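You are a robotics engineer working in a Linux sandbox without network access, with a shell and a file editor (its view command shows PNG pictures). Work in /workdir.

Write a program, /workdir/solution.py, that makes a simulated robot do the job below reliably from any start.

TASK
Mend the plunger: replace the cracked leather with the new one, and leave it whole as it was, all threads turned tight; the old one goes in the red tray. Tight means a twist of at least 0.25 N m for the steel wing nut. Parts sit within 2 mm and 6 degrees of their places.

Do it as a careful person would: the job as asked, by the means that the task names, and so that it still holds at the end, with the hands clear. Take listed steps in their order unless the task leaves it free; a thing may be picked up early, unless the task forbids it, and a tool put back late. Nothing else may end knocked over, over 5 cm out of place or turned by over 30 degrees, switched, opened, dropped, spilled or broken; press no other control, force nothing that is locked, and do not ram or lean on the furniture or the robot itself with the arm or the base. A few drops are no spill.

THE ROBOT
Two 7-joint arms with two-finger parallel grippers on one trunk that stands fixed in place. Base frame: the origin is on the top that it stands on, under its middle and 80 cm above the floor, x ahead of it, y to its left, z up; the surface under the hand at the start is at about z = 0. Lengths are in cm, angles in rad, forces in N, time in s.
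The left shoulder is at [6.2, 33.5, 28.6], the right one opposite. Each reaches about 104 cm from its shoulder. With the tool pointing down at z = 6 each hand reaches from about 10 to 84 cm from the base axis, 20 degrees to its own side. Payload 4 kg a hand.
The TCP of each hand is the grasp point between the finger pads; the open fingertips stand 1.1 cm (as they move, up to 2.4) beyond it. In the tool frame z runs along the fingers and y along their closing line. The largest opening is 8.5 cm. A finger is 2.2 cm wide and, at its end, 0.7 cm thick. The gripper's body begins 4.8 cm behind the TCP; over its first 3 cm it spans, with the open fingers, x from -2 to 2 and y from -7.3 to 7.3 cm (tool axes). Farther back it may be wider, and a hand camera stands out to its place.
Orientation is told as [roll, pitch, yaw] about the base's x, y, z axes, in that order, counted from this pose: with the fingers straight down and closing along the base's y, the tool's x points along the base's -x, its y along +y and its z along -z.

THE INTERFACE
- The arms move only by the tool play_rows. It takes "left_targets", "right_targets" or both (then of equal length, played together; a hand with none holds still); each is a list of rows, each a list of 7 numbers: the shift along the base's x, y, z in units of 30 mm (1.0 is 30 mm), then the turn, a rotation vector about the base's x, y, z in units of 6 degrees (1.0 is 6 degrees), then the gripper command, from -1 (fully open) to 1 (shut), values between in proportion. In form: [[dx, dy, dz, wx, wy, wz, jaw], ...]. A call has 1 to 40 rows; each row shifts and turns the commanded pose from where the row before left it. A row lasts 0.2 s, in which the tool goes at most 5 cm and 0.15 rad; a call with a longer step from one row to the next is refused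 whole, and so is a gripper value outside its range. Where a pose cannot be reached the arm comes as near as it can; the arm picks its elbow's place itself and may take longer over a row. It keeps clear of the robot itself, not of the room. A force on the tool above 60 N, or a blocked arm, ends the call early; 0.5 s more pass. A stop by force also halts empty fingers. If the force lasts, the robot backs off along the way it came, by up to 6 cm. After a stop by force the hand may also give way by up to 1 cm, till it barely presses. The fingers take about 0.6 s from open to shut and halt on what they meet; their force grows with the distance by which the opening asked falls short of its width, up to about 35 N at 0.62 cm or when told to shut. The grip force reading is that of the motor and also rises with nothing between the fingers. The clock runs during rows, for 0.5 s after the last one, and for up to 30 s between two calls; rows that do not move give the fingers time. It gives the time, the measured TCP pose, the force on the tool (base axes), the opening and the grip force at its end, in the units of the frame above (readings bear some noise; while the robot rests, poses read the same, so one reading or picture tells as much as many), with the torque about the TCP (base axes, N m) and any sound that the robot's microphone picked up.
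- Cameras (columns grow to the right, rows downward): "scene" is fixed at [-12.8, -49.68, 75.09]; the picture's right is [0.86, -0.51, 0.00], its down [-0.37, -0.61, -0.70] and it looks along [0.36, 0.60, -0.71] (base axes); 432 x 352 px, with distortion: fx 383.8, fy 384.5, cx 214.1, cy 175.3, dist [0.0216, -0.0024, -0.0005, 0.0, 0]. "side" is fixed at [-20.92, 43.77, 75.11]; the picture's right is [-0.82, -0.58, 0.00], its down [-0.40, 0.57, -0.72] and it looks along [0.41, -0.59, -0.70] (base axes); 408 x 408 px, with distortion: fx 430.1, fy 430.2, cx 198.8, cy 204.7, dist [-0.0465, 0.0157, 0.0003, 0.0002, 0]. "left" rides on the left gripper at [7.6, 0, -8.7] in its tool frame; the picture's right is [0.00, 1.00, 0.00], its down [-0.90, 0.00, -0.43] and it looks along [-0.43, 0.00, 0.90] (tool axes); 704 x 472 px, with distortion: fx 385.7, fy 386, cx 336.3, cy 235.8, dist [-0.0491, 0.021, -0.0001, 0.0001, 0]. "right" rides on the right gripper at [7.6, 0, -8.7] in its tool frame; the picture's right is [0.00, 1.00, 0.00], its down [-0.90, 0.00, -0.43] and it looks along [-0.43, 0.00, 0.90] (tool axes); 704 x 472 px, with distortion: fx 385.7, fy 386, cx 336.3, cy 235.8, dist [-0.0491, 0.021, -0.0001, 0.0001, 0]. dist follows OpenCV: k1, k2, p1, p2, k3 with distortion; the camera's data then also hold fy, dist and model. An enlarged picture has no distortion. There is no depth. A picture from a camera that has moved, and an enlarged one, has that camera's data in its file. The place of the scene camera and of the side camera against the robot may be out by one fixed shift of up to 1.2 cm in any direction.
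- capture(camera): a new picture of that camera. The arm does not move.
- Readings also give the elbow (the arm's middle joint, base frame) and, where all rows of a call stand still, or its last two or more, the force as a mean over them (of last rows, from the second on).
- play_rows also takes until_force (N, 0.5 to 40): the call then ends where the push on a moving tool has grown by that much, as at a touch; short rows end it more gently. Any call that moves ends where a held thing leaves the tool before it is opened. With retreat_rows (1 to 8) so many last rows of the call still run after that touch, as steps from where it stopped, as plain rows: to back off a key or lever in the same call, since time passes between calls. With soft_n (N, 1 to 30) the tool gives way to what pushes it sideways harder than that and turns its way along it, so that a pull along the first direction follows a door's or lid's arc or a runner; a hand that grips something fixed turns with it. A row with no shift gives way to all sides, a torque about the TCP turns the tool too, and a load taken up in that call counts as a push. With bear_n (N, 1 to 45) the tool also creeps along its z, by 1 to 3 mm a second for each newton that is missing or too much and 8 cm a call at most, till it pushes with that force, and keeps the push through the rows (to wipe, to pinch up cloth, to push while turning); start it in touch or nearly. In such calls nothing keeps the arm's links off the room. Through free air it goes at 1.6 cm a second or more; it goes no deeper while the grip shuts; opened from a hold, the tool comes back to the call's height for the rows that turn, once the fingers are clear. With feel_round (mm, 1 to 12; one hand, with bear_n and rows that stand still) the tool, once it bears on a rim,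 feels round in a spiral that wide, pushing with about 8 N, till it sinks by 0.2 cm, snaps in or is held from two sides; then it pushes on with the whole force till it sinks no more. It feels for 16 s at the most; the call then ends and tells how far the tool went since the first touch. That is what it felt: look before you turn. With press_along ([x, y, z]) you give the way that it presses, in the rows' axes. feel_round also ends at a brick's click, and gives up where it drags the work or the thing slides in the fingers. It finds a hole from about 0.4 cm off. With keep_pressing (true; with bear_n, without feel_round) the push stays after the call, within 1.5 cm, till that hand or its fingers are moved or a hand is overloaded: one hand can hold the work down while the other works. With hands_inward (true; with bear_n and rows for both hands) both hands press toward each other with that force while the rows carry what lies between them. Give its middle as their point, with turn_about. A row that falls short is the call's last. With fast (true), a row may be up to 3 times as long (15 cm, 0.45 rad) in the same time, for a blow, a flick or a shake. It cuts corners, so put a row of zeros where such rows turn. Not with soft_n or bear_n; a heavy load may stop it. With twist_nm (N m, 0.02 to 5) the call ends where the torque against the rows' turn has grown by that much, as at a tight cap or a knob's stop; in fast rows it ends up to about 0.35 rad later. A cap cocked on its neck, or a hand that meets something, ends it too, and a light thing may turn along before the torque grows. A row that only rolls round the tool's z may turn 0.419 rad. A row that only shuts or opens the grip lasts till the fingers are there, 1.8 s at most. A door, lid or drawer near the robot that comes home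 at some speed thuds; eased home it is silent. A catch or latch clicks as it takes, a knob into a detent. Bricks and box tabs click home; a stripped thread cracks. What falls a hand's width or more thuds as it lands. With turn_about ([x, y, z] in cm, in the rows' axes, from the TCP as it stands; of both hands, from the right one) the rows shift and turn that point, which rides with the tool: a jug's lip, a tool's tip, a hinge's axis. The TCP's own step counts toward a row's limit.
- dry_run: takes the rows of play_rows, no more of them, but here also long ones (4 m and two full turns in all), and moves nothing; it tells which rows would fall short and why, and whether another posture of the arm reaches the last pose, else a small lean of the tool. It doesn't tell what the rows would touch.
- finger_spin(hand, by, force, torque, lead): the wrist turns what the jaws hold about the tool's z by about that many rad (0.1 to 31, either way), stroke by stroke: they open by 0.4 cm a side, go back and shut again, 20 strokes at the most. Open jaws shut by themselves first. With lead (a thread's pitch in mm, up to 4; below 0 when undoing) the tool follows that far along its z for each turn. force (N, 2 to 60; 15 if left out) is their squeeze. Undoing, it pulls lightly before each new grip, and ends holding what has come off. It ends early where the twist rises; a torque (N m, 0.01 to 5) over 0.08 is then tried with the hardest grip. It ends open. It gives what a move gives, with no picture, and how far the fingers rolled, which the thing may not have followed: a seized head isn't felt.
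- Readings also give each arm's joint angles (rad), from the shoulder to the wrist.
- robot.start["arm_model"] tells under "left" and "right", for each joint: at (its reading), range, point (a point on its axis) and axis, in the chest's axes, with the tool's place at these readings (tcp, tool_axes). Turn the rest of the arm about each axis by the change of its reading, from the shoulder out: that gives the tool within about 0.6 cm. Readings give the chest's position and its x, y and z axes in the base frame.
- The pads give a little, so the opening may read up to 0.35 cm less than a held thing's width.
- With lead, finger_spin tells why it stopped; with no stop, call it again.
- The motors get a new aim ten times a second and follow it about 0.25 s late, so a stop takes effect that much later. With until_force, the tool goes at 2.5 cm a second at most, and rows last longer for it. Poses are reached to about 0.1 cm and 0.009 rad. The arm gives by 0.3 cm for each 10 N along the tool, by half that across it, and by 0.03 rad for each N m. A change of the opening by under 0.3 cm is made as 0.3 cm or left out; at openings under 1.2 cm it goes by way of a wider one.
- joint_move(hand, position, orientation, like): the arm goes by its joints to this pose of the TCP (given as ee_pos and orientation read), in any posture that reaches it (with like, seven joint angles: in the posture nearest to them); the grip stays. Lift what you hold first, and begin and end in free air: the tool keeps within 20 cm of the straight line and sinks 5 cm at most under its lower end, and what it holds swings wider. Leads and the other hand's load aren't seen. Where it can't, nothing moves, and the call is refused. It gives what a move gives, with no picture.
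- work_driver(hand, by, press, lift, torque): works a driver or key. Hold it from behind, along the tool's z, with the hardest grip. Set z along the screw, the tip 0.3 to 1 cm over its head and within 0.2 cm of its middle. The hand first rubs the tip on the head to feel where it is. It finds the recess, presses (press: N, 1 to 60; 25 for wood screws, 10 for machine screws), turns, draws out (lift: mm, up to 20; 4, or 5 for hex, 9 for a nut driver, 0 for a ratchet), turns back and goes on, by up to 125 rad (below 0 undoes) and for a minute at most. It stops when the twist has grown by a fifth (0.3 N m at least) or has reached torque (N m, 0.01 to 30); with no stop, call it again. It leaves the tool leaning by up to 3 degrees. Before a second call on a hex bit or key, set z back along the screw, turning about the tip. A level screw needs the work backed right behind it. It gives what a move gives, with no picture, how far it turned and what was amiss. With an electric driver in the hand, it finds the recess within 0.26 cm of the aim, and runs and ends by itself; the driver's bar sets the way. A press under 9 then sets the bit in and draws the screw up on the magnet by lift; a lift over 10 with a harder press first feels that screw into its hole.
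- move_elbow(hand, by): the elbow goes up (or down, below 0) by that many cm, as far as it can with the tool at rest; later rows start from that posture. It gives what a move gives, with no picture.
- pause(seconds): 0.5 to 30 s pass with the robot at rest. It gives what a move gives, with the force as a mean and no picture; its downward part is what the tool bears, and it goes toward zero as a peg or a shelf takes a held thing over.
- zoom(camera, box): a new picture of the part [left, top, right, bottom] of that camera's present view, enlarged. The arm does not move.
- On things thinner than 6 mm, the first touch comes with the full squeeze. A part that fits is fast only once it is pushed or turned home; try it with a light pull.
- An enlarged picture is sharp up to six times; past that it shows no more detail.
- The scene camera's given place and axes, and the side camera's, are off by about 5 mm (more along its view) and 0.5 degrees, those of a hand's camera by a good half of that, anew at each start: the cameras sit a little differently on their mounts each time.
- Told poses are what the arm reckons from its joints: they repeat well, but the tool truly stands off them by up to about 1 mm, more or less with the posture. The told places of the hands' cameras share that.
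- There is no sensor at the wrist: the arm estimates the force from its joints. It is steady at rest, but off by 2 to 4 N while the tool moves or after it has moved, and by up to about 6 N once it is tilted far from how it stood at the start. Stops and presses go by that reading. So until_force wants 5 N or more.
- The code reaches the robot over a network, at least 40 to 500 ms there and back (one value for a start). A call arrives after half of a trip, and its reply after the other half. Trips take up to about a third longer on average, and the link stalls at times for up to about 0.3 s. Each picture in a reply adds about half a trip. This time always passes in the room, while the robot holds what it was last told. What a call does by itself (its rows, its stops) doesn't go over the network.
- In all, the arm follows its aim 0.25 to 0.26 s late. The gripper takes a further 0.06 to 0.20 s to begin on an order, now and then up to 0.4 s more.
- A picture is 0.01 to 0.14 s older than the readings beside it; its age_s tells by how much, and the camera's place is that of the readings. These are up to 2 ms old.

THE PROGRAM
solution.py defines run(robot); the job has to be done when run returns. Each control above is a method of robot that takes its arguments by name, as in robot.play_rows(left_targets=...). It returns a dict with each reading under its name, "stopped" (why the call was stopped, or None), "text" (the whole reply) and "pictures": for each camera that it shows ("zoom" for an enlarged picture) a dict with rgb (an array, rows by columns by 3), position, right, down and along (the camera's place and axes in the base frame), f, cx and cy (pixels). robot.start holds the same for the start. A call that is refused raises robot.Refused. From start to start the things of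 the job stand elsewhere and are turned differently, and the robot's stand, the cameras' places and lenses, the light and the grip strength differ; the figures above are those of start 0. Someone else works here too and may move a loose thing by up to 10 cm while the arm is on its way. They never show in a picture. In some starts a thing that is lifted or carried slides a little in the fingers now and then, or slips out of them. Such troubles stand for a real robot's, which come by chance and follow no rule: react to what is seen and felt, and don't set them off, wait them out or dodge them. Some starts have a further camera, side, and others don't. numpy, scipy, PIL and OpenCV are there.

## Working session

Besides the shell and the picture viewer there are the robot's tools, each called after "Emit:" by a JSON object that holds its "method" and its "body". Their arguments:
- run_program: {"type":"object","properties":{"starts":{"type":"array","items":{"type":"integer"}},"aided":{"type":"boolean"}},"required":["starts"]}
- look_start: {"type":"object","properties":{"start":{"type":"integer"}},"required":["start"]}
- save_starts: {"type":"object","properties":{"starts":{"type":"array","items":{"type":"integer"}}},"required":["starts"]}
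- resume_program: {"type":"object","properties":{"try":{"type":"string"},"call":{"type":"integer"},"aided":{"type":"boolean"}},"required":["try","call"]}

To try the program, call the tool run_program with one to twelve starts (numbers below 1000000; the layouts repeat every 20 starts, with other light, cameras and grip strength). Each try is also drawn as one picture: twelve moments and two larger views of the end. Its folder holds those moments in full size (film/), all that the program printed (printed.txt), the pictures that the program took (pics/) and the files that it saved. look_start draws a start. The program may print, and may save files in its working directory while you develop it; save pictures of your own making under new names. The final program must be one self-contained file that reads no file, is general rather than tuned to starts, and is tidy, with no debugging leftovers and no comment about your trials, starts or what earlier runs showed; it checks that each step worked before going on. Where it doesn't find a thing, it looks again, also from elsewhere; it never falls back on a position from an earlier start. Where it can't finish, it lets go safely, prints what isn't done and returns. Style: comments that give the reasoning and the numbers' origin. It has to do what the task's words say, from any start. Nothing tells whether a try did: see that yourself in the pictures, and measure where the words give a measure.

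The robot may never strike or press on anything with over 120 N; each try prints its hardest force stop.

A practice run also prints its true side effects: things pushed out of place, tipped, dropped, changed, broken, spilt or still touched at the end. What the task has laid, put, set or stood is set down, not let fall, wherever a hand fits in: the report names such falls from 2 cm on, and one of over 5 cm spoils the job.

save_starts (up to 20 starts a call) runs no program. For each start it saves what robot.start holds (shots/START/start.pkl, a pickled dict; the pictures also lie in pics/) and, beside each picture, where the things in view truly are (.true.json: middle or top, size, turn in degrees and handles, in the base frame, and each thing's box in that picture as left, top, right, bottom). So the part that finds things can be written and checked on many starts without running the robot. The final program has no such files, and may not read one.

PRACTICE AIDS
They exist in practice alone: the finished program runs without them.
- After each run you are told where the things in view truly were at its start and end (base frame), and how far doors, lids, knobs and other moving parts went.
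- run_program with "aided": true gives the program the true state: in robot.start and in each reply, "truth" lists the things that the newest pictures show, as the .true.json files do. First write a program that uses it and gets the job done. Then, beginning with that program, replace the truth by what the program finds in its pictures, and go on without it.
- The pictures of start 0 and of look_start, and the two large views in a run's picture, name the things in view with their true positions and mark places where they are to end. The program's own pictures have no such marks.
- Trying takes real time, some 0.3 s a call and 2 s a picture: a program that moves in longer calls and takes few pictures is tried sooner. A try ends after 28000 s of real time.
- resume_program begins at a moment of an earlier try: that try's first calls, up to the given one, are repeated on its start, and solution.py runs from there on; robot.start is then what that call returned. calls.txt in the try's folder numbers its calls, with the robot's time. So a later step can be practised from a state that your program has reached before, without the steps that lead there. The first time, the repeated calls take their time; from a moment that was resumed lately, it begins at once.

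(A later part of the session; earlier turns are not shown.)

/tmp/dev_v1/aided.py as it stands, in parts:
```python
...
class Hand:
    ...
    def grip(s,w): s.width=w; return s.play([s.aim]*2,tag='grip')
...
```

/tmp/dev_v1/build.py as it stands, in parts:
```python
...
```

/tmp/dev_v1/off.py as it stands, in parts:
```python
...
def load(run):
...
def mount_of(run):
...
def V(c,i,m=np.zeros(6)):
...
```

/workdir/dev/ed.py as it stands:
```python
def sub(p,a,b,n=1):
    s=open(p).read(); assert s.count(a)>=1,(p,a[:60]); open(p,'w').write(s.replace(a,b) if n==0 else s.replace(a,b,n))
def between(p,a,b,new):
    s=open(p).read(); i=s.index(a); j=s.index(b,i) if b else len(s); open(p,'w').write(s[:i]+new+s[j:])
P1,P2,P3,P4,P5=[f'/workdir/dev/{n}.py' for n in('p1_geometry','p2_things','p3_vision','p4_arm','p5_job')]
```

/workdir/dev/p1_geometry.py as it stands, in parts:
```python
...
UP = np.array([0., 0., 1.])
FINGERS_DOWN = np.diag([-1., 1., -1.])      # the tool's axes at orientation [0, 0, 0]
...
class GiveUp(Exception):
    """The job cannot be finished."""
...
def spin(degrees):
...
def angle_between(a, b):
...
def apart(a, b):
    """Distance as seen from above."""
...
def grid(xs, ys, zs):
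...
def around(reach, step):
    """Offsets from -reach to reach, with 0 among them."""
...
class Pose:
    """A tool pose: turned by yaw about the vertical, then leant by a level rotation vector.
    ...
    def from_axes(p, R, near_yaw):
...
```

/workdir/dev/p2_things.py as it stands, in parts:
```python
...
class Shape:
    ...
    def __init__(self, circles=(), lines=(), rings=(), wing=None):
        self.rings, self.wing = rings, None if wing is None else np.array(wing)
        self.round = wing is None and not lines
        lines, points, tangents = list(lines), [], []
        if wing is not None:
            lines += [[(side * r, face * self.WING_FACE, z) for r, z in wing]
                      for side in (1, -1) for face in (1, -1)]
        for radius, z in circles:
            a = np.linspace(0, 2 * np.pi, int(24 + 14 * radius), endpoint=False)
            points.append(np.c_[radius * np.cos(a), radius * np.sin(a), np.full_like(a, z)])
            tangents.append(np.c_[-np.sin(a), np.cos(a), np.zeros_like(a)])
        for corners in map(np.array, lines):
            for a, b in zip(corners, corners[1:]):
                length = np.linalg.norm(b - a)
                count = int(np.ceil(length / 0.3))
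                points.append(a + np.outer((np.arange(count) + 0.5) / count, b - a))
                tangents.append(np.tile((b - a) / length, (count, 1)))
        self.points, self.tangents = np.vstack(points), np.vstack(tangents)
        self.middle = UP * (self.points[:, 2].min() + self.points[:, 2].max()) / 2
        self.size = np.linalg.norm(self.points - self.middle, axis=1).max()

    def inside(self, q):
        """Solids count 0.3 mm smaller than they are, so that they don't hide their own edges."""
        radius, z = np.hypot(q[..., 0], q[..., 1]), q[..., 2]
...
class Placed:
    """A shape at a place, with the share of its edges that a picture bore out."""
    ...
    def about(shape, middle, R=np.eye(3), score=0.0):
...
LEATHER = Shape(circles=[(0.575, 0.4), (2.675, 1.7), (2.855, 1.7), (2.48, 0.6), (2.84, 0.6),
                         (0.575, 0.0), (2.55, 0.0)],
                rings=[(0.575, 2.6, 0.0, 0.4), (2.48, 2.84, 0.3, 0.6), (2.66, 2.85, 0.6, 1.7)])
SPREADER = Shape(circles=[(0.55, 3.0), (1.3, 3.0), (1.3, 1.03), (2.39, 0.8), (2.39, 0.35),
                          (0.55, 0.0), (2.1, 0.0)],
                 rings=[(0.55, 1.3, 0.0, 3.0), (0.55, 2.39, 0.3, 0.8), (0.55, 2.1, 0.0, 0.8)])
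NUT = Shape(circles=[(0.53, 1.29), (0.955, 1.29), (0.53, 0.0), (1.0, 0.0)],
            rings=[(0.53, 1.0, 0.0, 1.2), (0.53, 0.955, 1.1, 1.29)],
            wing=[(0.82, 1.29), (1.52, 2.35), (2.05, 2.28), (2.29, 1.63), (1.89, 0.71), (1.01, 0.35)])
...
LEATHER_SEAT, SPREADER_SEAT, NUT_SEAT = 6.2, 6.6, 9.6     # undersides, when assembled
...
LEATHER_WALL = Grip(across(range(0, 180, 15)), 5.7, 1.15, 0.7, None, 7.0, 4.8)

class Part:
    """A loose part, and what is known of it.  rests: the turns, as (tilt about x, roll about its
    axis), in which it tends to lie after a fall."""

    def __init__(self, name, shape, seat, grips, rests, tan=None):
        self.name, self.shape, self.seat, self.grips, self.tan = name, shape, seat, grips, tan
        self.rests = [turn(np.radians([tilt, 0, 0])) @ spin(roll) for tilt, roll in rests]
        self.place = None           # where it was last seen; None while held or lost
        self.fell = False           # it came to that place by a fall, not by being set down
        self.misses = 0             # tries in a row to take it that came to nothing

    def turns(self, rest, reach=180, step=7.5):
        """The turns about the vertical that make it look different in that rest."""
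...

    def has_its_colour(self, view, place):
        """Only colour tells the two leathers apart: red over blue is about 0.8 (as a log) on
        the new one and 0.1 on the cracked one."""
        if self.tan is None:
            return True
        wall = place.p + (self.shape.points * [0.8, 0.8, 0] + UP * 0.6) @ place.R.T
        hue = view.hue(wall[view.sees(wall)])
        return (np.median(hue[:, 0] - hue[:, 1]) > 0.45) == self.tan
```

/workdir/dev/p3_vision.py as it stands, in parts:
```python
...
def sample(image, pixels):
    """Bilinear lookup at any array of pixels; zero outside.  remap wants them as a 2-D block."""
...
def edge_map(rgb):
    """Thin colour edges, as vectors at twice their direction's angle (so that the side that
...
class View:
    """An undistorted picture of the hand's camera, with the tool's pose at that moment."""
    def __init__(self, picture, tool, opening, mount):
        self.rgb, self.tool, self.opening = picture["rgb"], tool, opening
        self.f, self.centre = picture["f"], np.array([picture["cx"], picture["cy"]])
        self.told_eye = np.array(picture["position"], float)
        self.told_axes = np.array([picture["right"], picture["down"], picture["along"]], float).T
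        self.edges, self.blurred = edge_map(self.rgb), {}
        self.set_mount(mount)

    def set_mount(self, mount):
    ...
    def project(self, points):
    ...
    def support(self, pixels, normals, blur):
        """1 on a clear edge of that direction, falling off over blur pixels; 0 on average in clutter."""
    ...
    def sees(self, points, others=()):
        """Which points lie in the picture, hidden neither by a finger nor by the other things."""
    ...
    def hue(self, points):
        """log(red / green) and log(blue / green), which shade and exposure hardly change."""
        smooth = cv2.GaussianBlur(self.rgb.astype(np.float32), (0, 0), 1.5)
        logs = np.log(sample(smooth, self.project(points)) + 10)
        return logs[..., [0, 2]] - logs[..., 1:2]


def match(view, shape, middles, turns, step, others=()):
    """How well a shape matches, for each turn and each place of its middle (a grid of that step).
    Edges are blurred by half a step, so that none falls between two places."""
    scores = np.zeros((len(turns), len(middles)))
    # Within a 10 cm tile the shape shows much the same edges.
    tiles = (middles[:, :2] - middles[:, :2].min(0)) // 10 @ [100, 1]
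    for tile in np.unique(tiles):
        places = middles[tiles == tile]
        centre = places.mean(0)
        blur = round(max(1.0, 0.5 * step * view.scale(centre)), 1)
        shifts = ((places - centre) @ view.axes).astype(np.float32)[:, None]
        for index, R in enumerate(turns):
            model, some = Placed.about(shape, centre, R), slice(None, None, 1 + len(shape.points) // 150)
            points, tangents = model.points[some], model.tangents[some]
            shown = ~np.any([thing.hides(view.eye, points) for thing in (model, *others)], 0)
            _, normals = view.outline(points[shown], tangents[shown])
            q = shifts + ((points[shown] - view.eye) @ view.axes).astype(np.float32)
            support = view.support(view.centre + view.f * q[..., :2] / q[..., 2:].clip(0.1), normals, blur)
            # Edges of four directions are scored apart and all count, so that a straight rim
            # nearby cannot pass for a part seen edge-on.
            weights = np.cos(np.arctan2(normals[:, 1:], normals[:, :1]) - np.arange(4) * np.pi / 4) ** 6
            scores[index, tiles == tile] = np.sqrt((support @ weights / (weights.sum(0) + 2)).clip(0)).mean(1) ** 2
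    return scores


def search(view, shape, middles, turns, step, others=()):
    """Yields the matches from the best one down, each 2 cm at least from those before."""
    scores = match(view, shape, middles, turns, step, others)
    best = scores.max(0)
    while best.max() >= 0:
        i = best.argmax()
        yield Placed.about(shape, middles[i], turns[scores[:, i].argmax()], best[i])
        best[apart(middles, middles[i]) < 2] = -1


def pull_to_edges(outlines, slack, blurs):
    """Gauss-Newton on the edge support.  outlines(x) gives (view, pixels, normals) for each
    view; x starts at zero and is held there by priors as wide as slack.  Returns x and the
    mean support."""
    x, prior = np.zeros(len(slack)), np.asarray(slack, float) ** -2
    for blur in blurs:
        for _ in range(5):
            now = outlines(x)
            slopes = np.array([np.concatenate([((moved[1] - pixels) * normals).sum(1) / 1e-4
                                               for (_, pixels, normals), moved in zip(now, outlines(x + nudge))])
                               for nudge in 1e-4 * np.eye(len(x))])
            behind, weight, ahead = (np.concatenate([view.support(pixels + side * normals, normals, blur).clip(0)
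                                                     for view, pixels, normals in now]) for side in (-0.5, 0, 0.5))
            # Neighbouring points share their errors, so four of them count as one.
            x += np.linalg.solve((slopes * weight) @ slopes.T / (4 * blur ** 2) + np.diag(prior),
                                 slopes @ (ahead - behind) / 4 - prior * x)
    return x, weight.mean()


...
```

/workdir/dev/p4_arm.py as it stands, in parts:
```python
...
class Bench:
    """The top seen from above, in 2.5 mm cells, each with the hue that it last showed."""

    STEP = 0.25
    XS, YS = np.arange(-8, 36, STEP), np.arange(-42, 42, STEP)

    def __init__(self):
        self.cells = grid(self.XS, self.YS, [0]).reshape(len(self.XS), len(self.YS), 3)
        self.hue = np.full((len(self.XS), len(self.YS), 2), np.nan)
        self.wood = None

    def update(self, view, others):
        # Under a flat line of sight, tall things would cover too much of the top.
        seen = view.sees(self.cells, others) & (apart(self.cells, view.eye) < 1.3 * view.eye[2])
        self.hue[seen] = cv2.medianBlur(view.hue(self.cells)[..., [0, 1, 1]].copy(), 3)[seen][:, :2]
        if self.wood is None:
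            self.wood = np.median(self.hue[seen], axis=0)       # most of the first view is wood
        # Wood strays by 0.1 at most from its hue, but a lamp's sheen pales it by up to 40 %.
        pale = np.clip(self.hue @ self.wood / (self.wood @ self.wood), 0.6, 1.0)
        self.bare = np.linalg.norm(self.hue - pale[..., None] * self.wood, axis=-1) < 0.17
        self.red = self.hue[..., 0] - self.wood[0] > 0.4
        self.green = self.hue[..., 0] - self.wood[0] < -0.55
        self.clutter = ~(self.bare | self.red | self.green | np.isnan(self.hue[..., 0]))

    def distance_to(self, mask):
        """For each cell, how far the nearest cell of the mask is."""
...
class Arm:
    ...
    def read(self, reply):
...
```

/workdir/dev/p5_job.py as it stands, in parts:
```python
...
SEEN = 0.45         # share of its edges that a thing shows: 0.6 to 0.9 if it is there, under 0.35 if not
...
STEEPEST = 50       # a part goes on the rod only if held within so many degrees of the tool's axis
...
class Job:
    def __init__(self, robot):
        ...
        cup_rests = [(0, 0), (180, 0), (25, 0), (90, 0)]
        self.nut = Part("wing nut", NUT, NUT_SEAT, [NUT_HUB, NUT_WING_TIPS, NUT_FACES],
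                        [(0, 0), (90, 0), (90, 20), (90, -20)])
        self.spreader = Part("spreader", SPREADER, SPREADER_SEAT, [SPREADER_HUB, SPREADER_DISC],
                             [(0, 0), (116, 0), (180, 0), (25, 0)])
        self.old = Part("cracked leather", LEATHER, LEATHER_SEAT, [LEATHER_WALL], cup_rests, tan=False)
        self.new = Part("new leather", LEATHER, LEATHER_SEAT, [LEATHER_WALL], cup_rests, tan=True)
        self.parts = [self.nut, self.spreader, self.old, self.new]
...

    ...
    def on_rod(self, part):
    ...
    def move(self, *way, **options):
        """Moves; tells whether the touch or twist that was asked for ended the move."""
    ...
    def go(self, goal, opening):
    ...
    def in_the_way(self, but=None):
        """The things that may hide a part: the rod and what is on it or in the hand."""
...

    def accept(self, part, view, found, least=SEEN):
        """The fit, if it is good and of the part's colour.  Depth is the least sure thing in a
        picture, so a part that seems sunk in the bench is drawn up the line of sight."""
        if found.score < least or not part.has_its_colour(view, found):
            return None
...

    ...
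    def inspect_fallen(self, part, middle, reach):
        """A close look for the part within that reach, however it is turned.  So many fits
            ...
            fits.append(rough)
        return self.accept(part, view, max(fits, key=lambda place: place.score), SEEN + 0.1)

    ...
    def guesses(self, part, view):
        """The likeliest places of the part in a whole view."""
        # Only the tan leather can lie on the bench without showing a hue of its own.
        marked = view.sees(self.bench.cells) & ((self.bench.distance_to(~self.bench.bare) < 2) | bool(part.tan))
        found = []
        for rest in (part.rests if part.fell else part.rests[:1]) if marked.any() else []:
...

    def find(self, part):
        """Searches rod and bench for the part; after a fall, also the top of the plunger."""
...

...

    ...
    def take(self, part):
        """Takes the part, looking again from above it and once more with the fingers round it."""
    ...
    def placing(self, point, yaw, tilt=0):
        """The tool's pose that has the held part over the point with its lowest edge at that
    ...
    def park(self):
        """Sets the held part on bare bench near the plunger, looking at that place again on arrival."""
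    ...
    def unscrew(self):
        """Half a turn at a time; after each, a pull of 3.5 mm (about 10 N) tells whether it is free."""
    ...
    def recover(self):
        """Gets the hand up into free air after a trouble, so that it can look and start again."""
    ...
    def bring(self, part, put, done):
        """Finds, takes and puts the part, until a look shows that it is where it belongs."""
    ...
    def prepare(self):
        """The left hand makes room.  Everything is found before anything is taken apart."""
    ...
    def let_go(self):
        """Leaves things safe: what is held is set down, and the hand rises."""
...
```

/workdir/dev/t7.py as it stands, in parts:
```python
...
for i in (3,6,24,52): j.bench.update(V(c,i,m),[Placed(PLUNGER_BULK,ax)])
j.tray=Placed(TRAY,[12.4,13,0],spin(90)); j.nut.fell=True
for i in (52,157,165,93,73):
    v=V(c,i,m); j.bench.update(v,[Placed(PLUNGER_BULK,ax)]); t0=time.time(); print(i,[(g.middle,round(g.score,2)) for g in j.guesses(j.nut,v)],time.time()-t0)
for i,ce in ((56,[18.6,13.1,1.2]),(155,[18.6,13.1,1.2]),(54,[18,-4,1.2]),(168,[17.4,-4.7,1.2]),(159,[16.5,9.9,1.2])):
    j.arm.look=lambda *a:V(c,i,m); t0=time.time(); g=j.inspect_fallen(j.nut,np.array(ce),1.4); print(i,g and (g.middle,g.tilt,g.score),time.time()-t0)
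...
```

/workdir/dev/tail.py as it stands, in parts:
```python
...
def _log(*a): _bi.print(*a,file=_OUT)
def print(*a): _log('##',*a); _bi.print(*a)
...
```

```bash
cd /workdir && cat > dev/t8.py <<'E'
exec(open('/workdir/dev/off.py').read().split("if __name__")[0])
def body(shape):
    q=shape.middle+grid(*[around(shape.size,.17)]*3); return q[shape.inside(q)][::3]
def stat(tag,v,pl,wood):
    pts=pl.p+body(pl.shape)@pl.R.T; pts=pts[v.sees(pts)]; h=v.hue(pts)-wood; L=sample(v.rgb,v.project(pts)).mean(1)
    print(f'{tag:28s} n{len(pts):4d} R',np.percentile(h[:,0],[10,30,50,70,90]),'B',np.percentile(h[:,1],[10,30,50,70,90]),'L',np.percentile(L,[10,50,90]).round())
c=load('014_start0'); ax,m=mount_of('014_start0'); b=Bench(); b.update(V(c,3,m),[]); wood=b.wood; print('wood',wood)
class R:
    start=c[0][2]; Refused=Exception
j=Job(R()); j.axis=ax; j.arm.look=lambda *a:V(c,155,m); nut=j.inspect_fallen(j.nut,np.array([19,12.5,1.2]),.6)
for i in (52,56,155,157,165,93): stat(f'nut lying {i}',V(c,i,m),nut,wood)
for i in (79,128,93): stat(f'spreader {i}',V(c,i,m),Placed(SPREADER,[22.57,1.75,0]),wood)
for i in (99,157): stat(f'old {i}',V(c,i,m),Placed(LEATHER,[12.3,13.1,.4]),wood)
for i in (24,26,103): stat(f'new {i}',V(c,i,m),Placed(LEATHER,[11.55,-14.3,0]),wood)
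for run in ('009_start1','012_start8','012_start3'):
    L=pickle.load(open(f'/workdir/runs/{run}/log.pkl','rb'))
    def W(e): return View(e['pic'],Pose.from_axes(e['p'],Rotation.from_euler('xyz',e['o']).as_matrix()@FINGERS_DOWN,-120),e['w'],np.zeros(6))
    b=Bench(); b.update(W(L[0]),[]); wood=b.wood; print(run,'wood',wood)
    for e in L:
        tag=e['tag']; w=tag.split()
        if w[0] not in('held','parked','above'): continue
        key,shape=(('nut',NUT) if 'nut' in tag else ('spreader',SPREADER) if 'spreader' in tag else ('cracked',LEATHER) if 'old' in tag else ('new',LEATHER))
        T=[t for t in e['truth'] if key in t['name']][0]; v=W(e)
        g=next(search(v,shape,T['centre']+grid(around(.8,.1),around(.8,.1),[0]),[spin(T['yaw'])],.1)); stat(tag,v,g,wood)
E
python dev/t8.py
```

```text
wood [ 0.23 -0.47]
nut lying 52                 n 189 R [-0.24 -0.23 -0.23 -0.21 -0.12] B [0.37 0.43 0.45 0.47 0.47] L [119. 233. 255.]
nut lying 56                 n 189 R [-0.24 -0.23 -0.23 -0.21 -0.03] B [0.33 0.43 0.46 0.47 0.47] L [120. 240. 255.]
nut lying 155                n 189 R [-0.28 -0.25 -0.21 -0.07  0.03] B [0.01 0.26 0.41 0.45 0.48] L [ 95. 138. 234.]
nut lying 157                n 189 R [-0.26 -0.24 -0.21 -0.13 -0.03] B [0.16 0.33 0.42 0.45 0.47] L [ 90. 134. 254.]
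nut lying 165                n 189 R [-0.24 -0.23 -0.22 -0.15  0.12] B [0.3  0.4  0.43 0.45 0.47] L [ 88. 172. 255.]
nut lying 93                 n 189 R [-0.25 -0.23 -0.23 -0.17 -0.08] B [0.24 0.41 0.44 0.47 0.47] L [ 91. 160. 255.]
spreader 79                  n1268 R [-0.06 -0.04 -0.04 -0.01  0.2 ] B [-0.69 -0.32 -0.3  -0.29 -0.26] L [ 43. 121. 171.]
spreader 128                 n1268 R [-0.06 -0.04 -0.04 -0.01  0.19] B [-0.7  -0.32 -0.3  -0.29 -0.26] L [ 44. 120. 168.]
spreader 93                  n1268 R [-0.08 -0.05 -0.03  0.09  0.24] B [-0.95 -0.43 -0.3  -0.27 -0.21] L [ 47. 124. 172.]
old 99                       n 716 R [-0.23 -0.22 -0.21 -0.2  -0.18] B [0.4  0.42 0.43 0.44 0.45] L [ 51.  90. 108.]
old 157                      n 716 R [-0.22 -0.21 -0.2  -0.18 -0.1 ] B [0.4  0.42 0.43 0.44 0.45] L [46. 66. 81.]
new 24                       n 716 R [0.02 0.04 0.05 0.06 0.08] B [-0.03 -0.01  0.    0.01  0.03] L [100. 145. 175.]
new 26                       n 716 R [0.02 0.05 0.06 0.07 0.11] B [-0.05 -0.01 -0.    0.01  0.03] L [ 96. 144. 176.]
new 103                      n 716 R [0.02 0.05 0.06 0.08 0.12] B [-0.05 -0.02 -0.01  0.    0.03] L [ 94. 150. 188.]
009_start1 wood [ 0.26 -0.44]
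held nut                     n 189 R [-0.26 -0.25 -0.05  0.03  0.07] B [-0.05  0.05  0.2   0.44  0.44] L [ 85. 107. 255.]
held nut                     n 189 R [-0.26 -0.25 -0.09 -0.    0.01] B [-0.02  0.03  0.21  0.42  0.43] L [100. 125. 182.]
parked nut                   n 189 R [-0.26 -0.26 -0.24 -0.05 -0.01] B [0.01 0.16 0.41 0.43 0.43] L [ 80. 174. 186.]
held spreader                n1131 R [-0.04 -0.03 -0.    0.08  0.22] B [-0.79 -0.47 -0.32 -0.29 -0.27] L [ 52.  94. 124.]
held spreader                n1126 R [-0.06 -0.04 -0.02  0.13  0.26] B [-0.82 -0.58 -0.31 -0.29 -0.27] L [ 28.  92. 116.]
parked spreader              n1268 R [-0.06 -0.05 -0.05 -0.04  0.14] B [-0.57 -0.33 -0.32 -0.31 -0.27] L [ 48. 119. 147.]
held old                     n 684 R [-0.23 -0.22 -0.2  -0.18 -0.16] B [0.35 0.4  0.41 0.42 0.44] L [37. 58. 93.]
held old                     n 685 R [-0.23 -0.21 -0.2  -0.18 -0.12] B [0.37 0.4  0.42 0.43 0.44] L [41. 76. 97.]
above new leather            n 716 R [0.04 0.07 0.09 0.12 0.21] B [-0.14 -0.03 -0.01  0.    0.03] L [ 61. 101. 135.]
held new leather             n 691 R [0.04 0.07 0.09 0.12 0.22] B [-0.17 -0.07 -0.01  0.03  0.09] L [ 56.  87. 138.]
held new leather             n 693 R [0.04 0.06 0.08 0.09 0.11] B [-0.07 -0.05 -0.    0.02  0.06] L [ 75. 106. 159.]
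above brass spreader         n1268 R [-0.06 -0.05 -0.05 -0.01  0.16] B [-0.66 -0.34 -0.31 -0.3  -0.27] L [ 42. 127. 152.]
held brass spreader          n1129 R [-0.06 -0.04 -0.02  0.11  0.3 ] B [-0.92 -0.68 -0.31 -0.29 -0.27] L [ 48.  89. 120.]
held brass spreader          n1130 R [-0.04 -0.03 -0.    0.08  0.22] B [-0.79 -0.5  -0.33 -0.29 -0.27] L [ 50.  89. 118.]
above steel wing nut         n 189 R [-0.26 -0.26 -0.22 -0.03 -0.  ] B [0.   0.09 0.4  0.43 0.43] L [ 67. 159. 175.]
held steel wing nut          n 189 R [-0.26 -0.25 -0.09 -0.02  0.  ] B [0.02 0.11 0.22 0.42 0.43] L [ 97. 122. 178.]
held steel wing nut          n 189 R [-0.26 -0.26 -0.02  0.04  0.07] B [-0.06  0.02  0.16  0.43  0.43] L [ 79.  95. 235.]
012_start8 wood [ 0.27 -0.43]
held nut                     n 185 R [-0.3  -0.27 -0.2  -0.03  0.04] B [0.03 0.15 0.4  0.44 0.49] L [ 56. 102. 254.]
held nut                     n 185 R [-0.27 -0.26 -0.22  0.02  0.05] B [-0.07  0.    0.39  0.43  0.45] L [ 71. 109. 140.]
parked nut                   n 189 R [-0.26 -0.26 -0.25 -0.22 -0.05] B [0.18 0.39 0.44 0.44 0.45] L [ 88. 156. 193.]
held spreader                n1133 R [-0.05 -0.04 -0.03  0.04  0.1 ] B [-0.67 -0.36 -0.28 -0.27 -0.24] L [ 47.  90. 117.]
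held spreader                n1137 R [-0.05 -0.04 -0.    0.12  0.26] B [-0.84 -0.6  -0.31 -0.29 -0.26] L [ 38. 104. 133.]
parked spreader              n1268 R [-0.03 -0.03 -0.02 -0.    0.13] B [-0.53 -0.32 -0.31 -0.3  -0.27] L [ 61. 125. 135.]
held old                     n 691 R [-0.25 -0.23 -0.22 -0.2  -0.19] B [0.41 0.43 0.43 0.45 0.46] L [ 42.  83. 146.]
held old                     n 690 R [-0.24 -0.23 -0.22 -0.2  -0.15] B [0.39 0.42 0.44 0.45 0.46] L [ 47. 105. 148.]
above new leather            n 716 R [-0.    0.06  0.07  0.1   0.17] B [-0.09 -0.02  0.    0.02  0.05] L [ 73. 135. 189.]
held new leather             n 695 R [-0.04  0.04  0.11  0.13  0.17] B [-0.1  -0.03 -0.    0.03  0.09] L [ 53.  98. 192.]
held new leather             n 691 R [-0.26 -0.06  0.05  0.09  0.11] B [-0.04 -0.02  0.01  0.05  0.15] L [ 93. 147. 230.]
above brass spreader         n1268 R [-0.03 -0.03 -0.02  0.01  0.14] B [-0.61 -0.32 -0.3  -0.3  -0.27] L [ 52. 120. 135.]
held brass spreader          n1139 R [-0.04 -0.03 -0.01  0.07  0.2 ] B [-0.75 -0.55 -0.31 -0.29 -0.23] L [ 53.  99. 124.]
held brass spreader          n1136 R [-0.05 -0.04 -0.03  0.04  0.1 ] B [-0.63 -0.35 -0.28 -0.26 -0.23] L [ 51.  99. 126.]
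above steel wing nut         n 189 R [-0.27 -0.26 -0.25 -0.16  0.02] B [0.05 0.34 0.42 0.44 0.44] L [ 80. 165. 180.]
held steel wing nut          n 187 R [-0.27 -0.24 -0.21 -0.04  0.  ] B [0.   0.11 0.37 0.41 0.44] L [ 84. 107. 154.]
held steel wing nut          n 185 R [-0.3  -0.28 -0.23 -0.01  0.03] B [-0.05  0.06  0.41  0.47  0.49] L [ 77. 117. 246.]
012_start3 wood [ 0.26 -0.46]
held nut                     n 189 R [-0.29 -0.28 -0.17 -0.02  0.07] B [-0.06  0.16  0.39  0.48  0.5 ] L [ 70. 105. 212.]
```

```bash
cd /workdir && python - <<'E'
exec(open('/workdir/dev/ed.py').read())
between(P2,"    def has_its_colour",None,'''    def matches(self, hue):
        """Which of the hues, counted from the wood's, are this part's."""
        return ((hue > self.colour.low) & (hue < self.colour.high)).all(-1)
''')
sub(P2,'''class Part:''','''# Hues (see View.hue) counted from the wood's, and the least share of a part that shows them.
# Steel mirrors the wood in places; the new leather has much the wood's own hue.
Colour = namedtuple("Colour", "low high share")
STEEL = Colour((-0.42, 0.28), (-0.1, 0.7), 0.2)
GREY = Colour((-0.42, 0.25), (-0.05, 0.7), 0.5)
BRASS = Colour((-0.15, -1.5), (0.35, -0.18), 0.4)
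TAN = Colour((-0.08, -0.25), (0.3, 0.2), 0.5)


class Part:''')
sub(P2,"def __init__(self, name, shape, seat, grips, rests, tan=None):\n        self.name, self.shape, self.seat, self.grips, self.tan = name, shape, seat, grips, tan",
       "def __init__(self, name, shape, colour, seat, grips, rests):\n        self.name, self.shape, self.colour, self.seat, self.grips = name, shape, colour, seat, grips")
sub(P2,"        self.size = np.linalg.norm(self.points - self.middle, axis=1).max()\n","""        self.size = np.linalg.norm(self.points - self.middle, axis=1).max()
        block = self.middle + grid(*[around(self.size, self.size / 11)] * 3)
        self.body = block[self.inside(block)]       # points all through it, at which its colour is read
""")
sub(P5,'"wing nut", NUT, NUT_SEAT','"wing nut", NUT, STEEL, NUT_SEAT'); sub(P5,'"spreader", SPREADER, SPREADER_SEAT','"spreader", SPREADER, BRASS, SPREADER_SEAT')
sub(P5,'LEATHER, LEATHER_SEAT, [LEATHER_WALL], cup_rests, tan=False','LEATHER, GREY, LEATHER_SEAT, [LEATHER_WALL], cup_rests'); sub(P5,'LEATHER, LEATHER_SEAT, [LEATHER_WALL], cup_rests, tan=True','LEATHER, TAN, LEATHER_SEAT, [LEATHER_WALL], cup_rests')
sub(P5,'''    def accept(self, part, view, found, least=SEEN):''','''    def has_its_colour(self, part, view, place):
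        body = place.p + part.shape.body @ place.R.T
        hues = view.hue(body[view.sees(body, self.in_the_way(part))]) - self.bench.wood
        return part.matches(hues).sum() > part.colour.share * len(hues)

    def accept(self, part, view, found, least=SEEN):''')
sub(P5,"not part.has_its_colour(view, found)","not self.has_its_colour(part, view, found)")
between(P5,"        # Only the tan leather can lie","        found = []","""        cells = self.bench.cells + UP
        coloured = part.matches(view.hue(cells) - self.bench.wood) & view.sees(cells, self.in_the_way(part))
        marked = cv2.blur(coloured.astype(np.float32), (9, 9)) > 0.6 * part.colour.share     # over 2 x 2 cm
        for other in self.parts:
            if other is not part and other.place is not None and not self.on_rod(other):
                marked &= apart(cells, other.place.middle) > 2
""")
between(P3,"            # Edges of four directions are scored","def search(","""            scores[index, tiles == tile] = rate(support, normals)
    return scores


""")
sub(P3,"def match(view,",'''def rate(support, normals):
    """A score from the support of a model's edges.  Edges of four directions are rated apart
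    and all must do well, so that a straight rim nearby cannot pass for a part seen edge-on."""
    weights = np.cos(np.arctan2(normals[:, 1:], normals[:, :1]) - np.arange(4) * np.pi / 4) ** 6
    return np.sqrt((support @ weights / (weights.sum(0) + 1)).clip(0)).mean(-1) ** 2


def match(view,''')
sub(P3,"    return x, weight.mean()","    return x, rate(weight, np.vstack([normals for _, _, normals in now]))")
sub(P3,"Returns x and the\n    mean support.","Returns x and\n    the score.")
sub(P3,"""        smooth = cv2.GaussianBlur(self.rgb.astype(np.float32), (0, 0), 1.5)
        logs = np.log(sample(smooth, self.project(points)) + 10)
""","""        logs = np.log(sample(self.smooth, self.project(points)) + 10)
""")
sub(P3,"        self.edges, self.blurred = edge_map(self.rgb), {}\n","        self.edges, self.blurred = edge_map(self.rgb), {}\n        self.smooth = cv2.GaussianBlur(self.rgb.astype(np.float32), (0, 0), 1.5)\n")
sub(P5,"        return self.accept(part, view, max(fits, key=lambda place: place.score), SEEN + 0.1)","""        fits.sort(key=lambda place: -place.score)
        return next(filter(None, (self.accept(part, view, place, SEEN + 0.05) for place in fits[:10])), None)""")
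E
python dev/t7.py | cut -c1-250 | sed 's/array//g; s/np.float64//g'
```

```text
52 [(([16.25, -4.75,  1.  ]), (0.38)), (([33.25,  4.  ,  1.  ]), (0.36)), (([14.  ,  3.25,  1.17]), (0.36)), (([16.25, -2.5 ,  1.  ]), (0.3))] 1.0954654216766357
157 [(([12.25, 11.5 ,  1.  ]), (0.53)), (([11.25, 14.5 ,  1.  ]), (0.41)), (([19.  , 12.25,  1.  ]), (0.38)), (([-4.25, -8.  ,  1.  ]), (0.36))] 2.679136037826538
165 [(([19.5, 12.5,  1. ]), (0.36)), (([22.  , -6.75,  1.  ]), (0.32)), (([30.5 , 16.25,  1.  ]), (0.25)), (([26.75,  9.75,  1.  ]), (0.23))] 1.3271169662475586
93 [(([19.25, 12.25,  1.  ]), (0.45)), (([5.75, 6.25, 1.  ]), (0.38)), (([17.25, 11.  ,  1.  ]), (0.29)), (([ 6.5, 16. ,  1. ]), (0.27))] 1.6859724521636963
73 [(([ 7.75, -4.5 ,  1.  ]), (0.38)), (([ 0.25, -4.25,  1.  ]), (0.32)), (([19. , 12.5,  1. ]), (0.32)), (([25.5 ,  9.75,  1.17]), (0.31))] 1.4018237590789795
56 (([19.22, 12.59,  1.32]), (71.06861185358598), (0.553199637814926)) 4.433502197265625
155 (([19.16, 12.47,  1.22]), (78.18702795772185), (0.8050296947800761)) 4.407577753067017
54 None 4.600769519805908
168 None 3.4872303009033203
159 None 4.5598790645599365
6 0.033423662185668945
5.4 [19.4  13.81  3.27] -76 [-42.34  11.2    0.  ] 4.6
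6.3 [19.47 13.62  3.32] -78 [-32.47  13.9    0.  ] 4.6
6.5 [19.5  13.52  3.32] -79 [-27.49  15.08   0.  ] 4.6
6.9 [19.53 13.41  3.31] -80 [-22.5   16.16   0.  ] 4.6
7.7 [19.55 13.3   3.28] -80 [-17.49  17.13   0.  ] 4.6
8.9 [19.58 13.19  3.23] -81 [-12.46  17.99   0.  ] 4.6
```

```bash
cd /workdir && python - <<'E'
exec(open('/workdir/dev/ed.py').read())
sub(P4,"each with the hue that it last showed.","each with the hue that it first and last showed.")
sub(P4,"        self.wood = None\n","        self.first, self.wood = self.hue.copy(), None\n")
sub(P4,"        if self.wood is None:","        self.first = np.where(np.isnan(self.first), self.hue, self.first)\n        if self.wood is None:")
between(P5,"        found = []\n        for rest in","    def find(self","""        # Where that colour is new, it is most likely the part's; elsewhere it may be a daisy's or a bolt's.
        new = self.bench.distance_to(part.matches(self.bench.first - self.bench.wood)) > 1
        guesses = []
        for region in (marked & new, marked & ~new):
            found = []
            for rest in (part.rests if part.fell else part.rests[:1]) if region.any() else []:
                height = -Placed.about(part.shape, np.zeros(3), rest).bottom
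                found += islice(search(view, part.shape, self.bench.cells[region] + UP * height,
                                       part.turns(rest, step=15), Bench.STEP), 3)
            found.sort(key=lambda guess: -guess.score)
            guesses += [guess for i, guess in enumerate(found) if guess.score > 0.15
                        and all(apart(guess.middle, better.middle) > 1.5 for better in found[:i])][:3]
        return guesses

""")
s=open('/workdir/dev/t7.py').read().replace("j.nut.fell=True","j.nut.fell=True; j.old.place=Placed(LEATHER,ax+UP*6.2); j.spreader.place=Placed(SPREADER,ax+UP*6.6)").split("for i,ce in")[0]
open('/workdir/dev/t7.py','w').write(s)
E
python dev/t7.py | cut -c1-250 | sed 's/array//g; s/np.float64//g'
cat > dev/x_drop.py <<'E'

# ---- experiment: from a state with loose parts, drop them on purpose and let the program recover
def _drop(job,part,where,yaw=None):
    job.go(job.placing(np.array(where,float),job.arm.aim.yaw if yaw is None else yaw),job.arm.asked)
    job.arm.move(job.grip.opening+.5); job.arm.move(job.arm.aim,rest=6)
    job.held=None; part.fell=True; _log('=== dropped',part.name,'at',where); job.recover()
def _until_held(job,part):
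    for _ in range(12):
        try:
            if job.held: 
                if angle_between(job.in_hand.axis,-UP)<STEEPEST or part is job.old: return
                job.park()
            if part.place is None: job.find(part)
            job.unscrew() if part is job.nut and job.on_rod(part) else job.take(part)
        except Trouble as why:
            print('Trouble:',why); part.misses+=job.held is None; job.recover()
    raise GiveUp('test')
def _run(robot):
    job=Job(robot); job.prepare(); rng=np.random.default_rng(SEED)
    job.bring(job.nut,job.park,job.is_parked) if ORDER!=['new']*len(ORDER) else None
    for name in ORDER:
        part=getattr(job,name)
        if name=='old' and job.on_rod(job.spreader): job.bring(job.spreader,job.park,job.is_parked)
        try:
            _until_held(job,part)
            _drop(job,part,job.axis+spin(rng.uniform(-70,100))@[rng.uniform(*RANGE),0,12.4])
            t0=len(_CALLS); _until_held(job,part); job.bring(part,job.park,job.is_parked); print('=== recovered',name,'in',len(_CALLS)-t0,'calls')
        except (Trouble,GiveUp) as why:
            print('=== FAILED',name,why); job.let_go()
E
(cat dev/x_drop.py; echo "SEED=1; RANGE=(5,10); ORDER=['nut']*4+['spreader']*3+['new']*2") > dev/x.py; python dev/build.py dev dev/x.py
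```

```text
52 [(([18.5 , 12.75,  1.  ]), (0.31)), (([16.25, -2.25,  1.  ]), (0.26)), (([14.  ,  3.25,  1.17]), (0.39)), (([33.,  4.,  1.]), (0.33)), (([ 30.25, -28.  ,   1.  ]), (0.29))]
157 [(([12.25, 11.5 ,  1.  ]), (0.53)), (([11.25, 14.5 ,  1.  ]), (0.41)), (([19.  , 12.25,  1.  ]), (0.38)), (([  9.5, -33. ,   1. ]), (0.28)), (([  8.5 , -36.25,   1.  ]), (
165 [(([19.5, 12.5,  1. ]), (0.35)), (([15.75,  1.25,  1.  ]), (0.19)), (([30.5 , 16.25,  1.  ]), (0.25)), (([25.25,  9.5 ,  1.17]), (0.23)), (([26.75,  9.75,  1.  ]), (0.23))
93 [(([19.25, 12.25,  1.  ]), (0.45)), (([5.75, 6.25, 1.  ]), (0.38)), (([17.25, 11.  ,  1.  ]), (0.29)), (([-5.25,  1.75,  1.  ]), (0.25)), (([0.25, 4.5 , 1.  ]), (0.23)), (a
73 [(([19. , 12.5,  1. ]), (0.32)), (([-5.75, -9.5 ,  1.  ]), (0.24)), (([-3.75, -8.25,  1.  ]), (0.23)), (([ 0.25, -4.25,  1.  ]), (0.36)), (([25.25,  9.5 ,  1.17]), (0.32)),
```

Emit:
{"method": "run_program", "body": {"starts": [1], "aided": true}}

```text
start 1: the program ran to its end; ended at 1487 s after 773 calls; force stops 0; side effects: daisy was pushed out of place; picture: runs/015_start1/film.png
truly, at the start (base frame, cm): new leather middle [2.5, -20.1, 0.9], turned 116.0 degrees; brass spreader middle [14.0, -2.0, 8.1], turned -90.0 degrees; steel wing nut middle [14.0, -2.0, 10.8], turned -90.0 degrees; cracked leather middle [14.0, -2.0, 7.1], turned -90.0 degrees; scrap tray top [12.5, 13.0, 0.4], turned -90.0 degrees; flower press crank middle [43.0, 6.0, 28.4], turned to 0.0 degrees (shut 0.0, open 1800.0); flower press platen middle [49.0, 6.0, 11.5], slid to 0.0 (shut 0.0, open 8.6); olive soap cake middle [28.0, -29.0, 2.0], turned -98.0 degrees; 50 gram weight middle [41.0, -34.0, 1.4], turned -90.0 degrees; daisy head middle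 [31.5, 4.5, 0.7], turned -10.0 degrees; 20 gram weight middle [41.0, -28.5, 1.0], turned -90.0 degrees; 100 gram weight middle [41.0, -39.5, 1.8], turned -90.0 degrees; 20 gram weight middle [41.0, -23.0, 1.0], turned -90.0 degrees; daisy head middle [29.0, 16.0, 0.7], turned -90.0 degrees; beeswax block middle [28.0, -18.0, 1.9], turned -80.0 degrees; daisy head middle [25.5, 9.5, 0.7], turned -50.0 degrees
truly, at the end (base frame, cm): new leather middle [2.5, -20.1, 0.9], turned 116.0 degrees; brass spreader middle [13.9, -2.0, 8.1], turned -89.0 degrees; steel wing nut middle [36.7, 7.7, 1.2], turned 165.0 degrees; cracked leather middle [13.9, -2.1, 7.1], turned -89.0 degrees; scrap tray top [12.5, 13.0, 0.4], turned -90.0 degrees; nutcracker lever middle [53.8, 54.0, 20.8], turned to 0.0 degrees (shut 0.0, open 93.0); flower press crank middle [43.0, 6.0, 28.4], turned to 0.0 degrees (shut 0.0, open 1800.0); kernel dish middle [31.0, 35.0, 2.1], turned -90.0 degrees; beeswax block middle [28.0, -18.0, 1.9], turned -80.0 degrees; walnut middle [46.0, 37.0, 1.4], turned 70.0 degrees; walnut middle [46.0, 30.0, 1.4], turned 110.0 degrees; olive soap cake middle [28.0, -29.0, 2.0], turned -98.0 degrees; daisy head middle [27.7, -4.2, 0.7], turned 30.0 degrees
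truly, parts that move: flower press crank turns from 0 (shut) to 1800 (open) degrees: 0 at the start, 0 to 0 on the way, 0 at the end; flower press platen slides from 0 (shut) to 86 (open) mm: 0 at the start, 0 to 0 on the way, 0 at the end; nutcracker lever turns from 0 (shut) to 93 (open) degrees: 0 at the start, 0 to 0 on the way, 0 at the end
m fell short of its pose
Trouble: the arm fell short of its pose
Trouble: the arm fell short of its pose
Trouble: the arm fell short of its pose
Trouble: the arm fell short of its pose
Trouble: the arm fell short of its pose
Trouble: the arm fell short of its pose
Trouble: the arm fell short of its pose
Trouble: the arm fell short of its pose
Trouble: the arm fell short of its pose
Trouble: the arm fell short of its pose
Trouble: the arm fell short of its pose
=== FAILED spreader test
Trouble: the arm fell short of its pose
Trouble: the arm fell short of its pose
Trouble: the arm fell short of its pose
Trouble: the arm fell short of its pose
Trouble: the arm fell short of its pose
Trouble: the arm fell short of its pose
Trouble: the arm fell short of its pose
Trouble: the arm fell short of its pose
Trouble: the arm fell short of its pose
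Trouble: the arm fell short of its pose
Trouble: the arm fell short of its pose
Trouble: the arm fell short of its pose
=== FAILED spreader test
Trouble: the arm fell short of its pose
Trouble: the arm fell short of its pose
Trouble: the arm fell short of its pose
Trouble: the arm fell short of its pose
Trouble: the arm fell short of its pose
Trouble: the arm fell short of its pose
Trouble: the arm fell short of its pose
Trouble: the arm fell short of its pose
Trouble: the arm fell short of its pose
Trouble: the arm fell short of its pose
Trouble: the arm fell short of its pose
Trouble: the arm fell short of its pose
=== FAILED spreader test
Trouble: the arm fell short of its pose
Trouble: the arm fell short of its pose
Trouble: the arm fell short of its pose
Trouble: the arm fell short of its pose
Trouble: the arm fell short of its pose
Trouble: the arm fell short of its pose
Trouble: the arm fell short of its pose
Trouble: the arm fell short of its pose
Trouble: the arm fell short of its pose
Trouble: the arm fell short of its pose
Trouble: the arm fell short of its pose
Trouble: the arm fell short of its pose
=== FAILED new test
Trouble: the arm fell short of its pose
Trouble: the arm fell short of its pose
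Trouble: the arm fell short of its pose
Trouble: the arm fell short of its pose
Trouble: the arm fell short of its pose
Trouble: the arm fell short of its pose
Trouble: the arm fell short of its pose
Trouble: the arm fell short of its pose
Trouble: the arm fell short of its pose
Trouble: the arm fell short of its pose
Trouble: the arm fell short of its pose
Trouble: the arm fell short of its pose
=== FAILED new test
```

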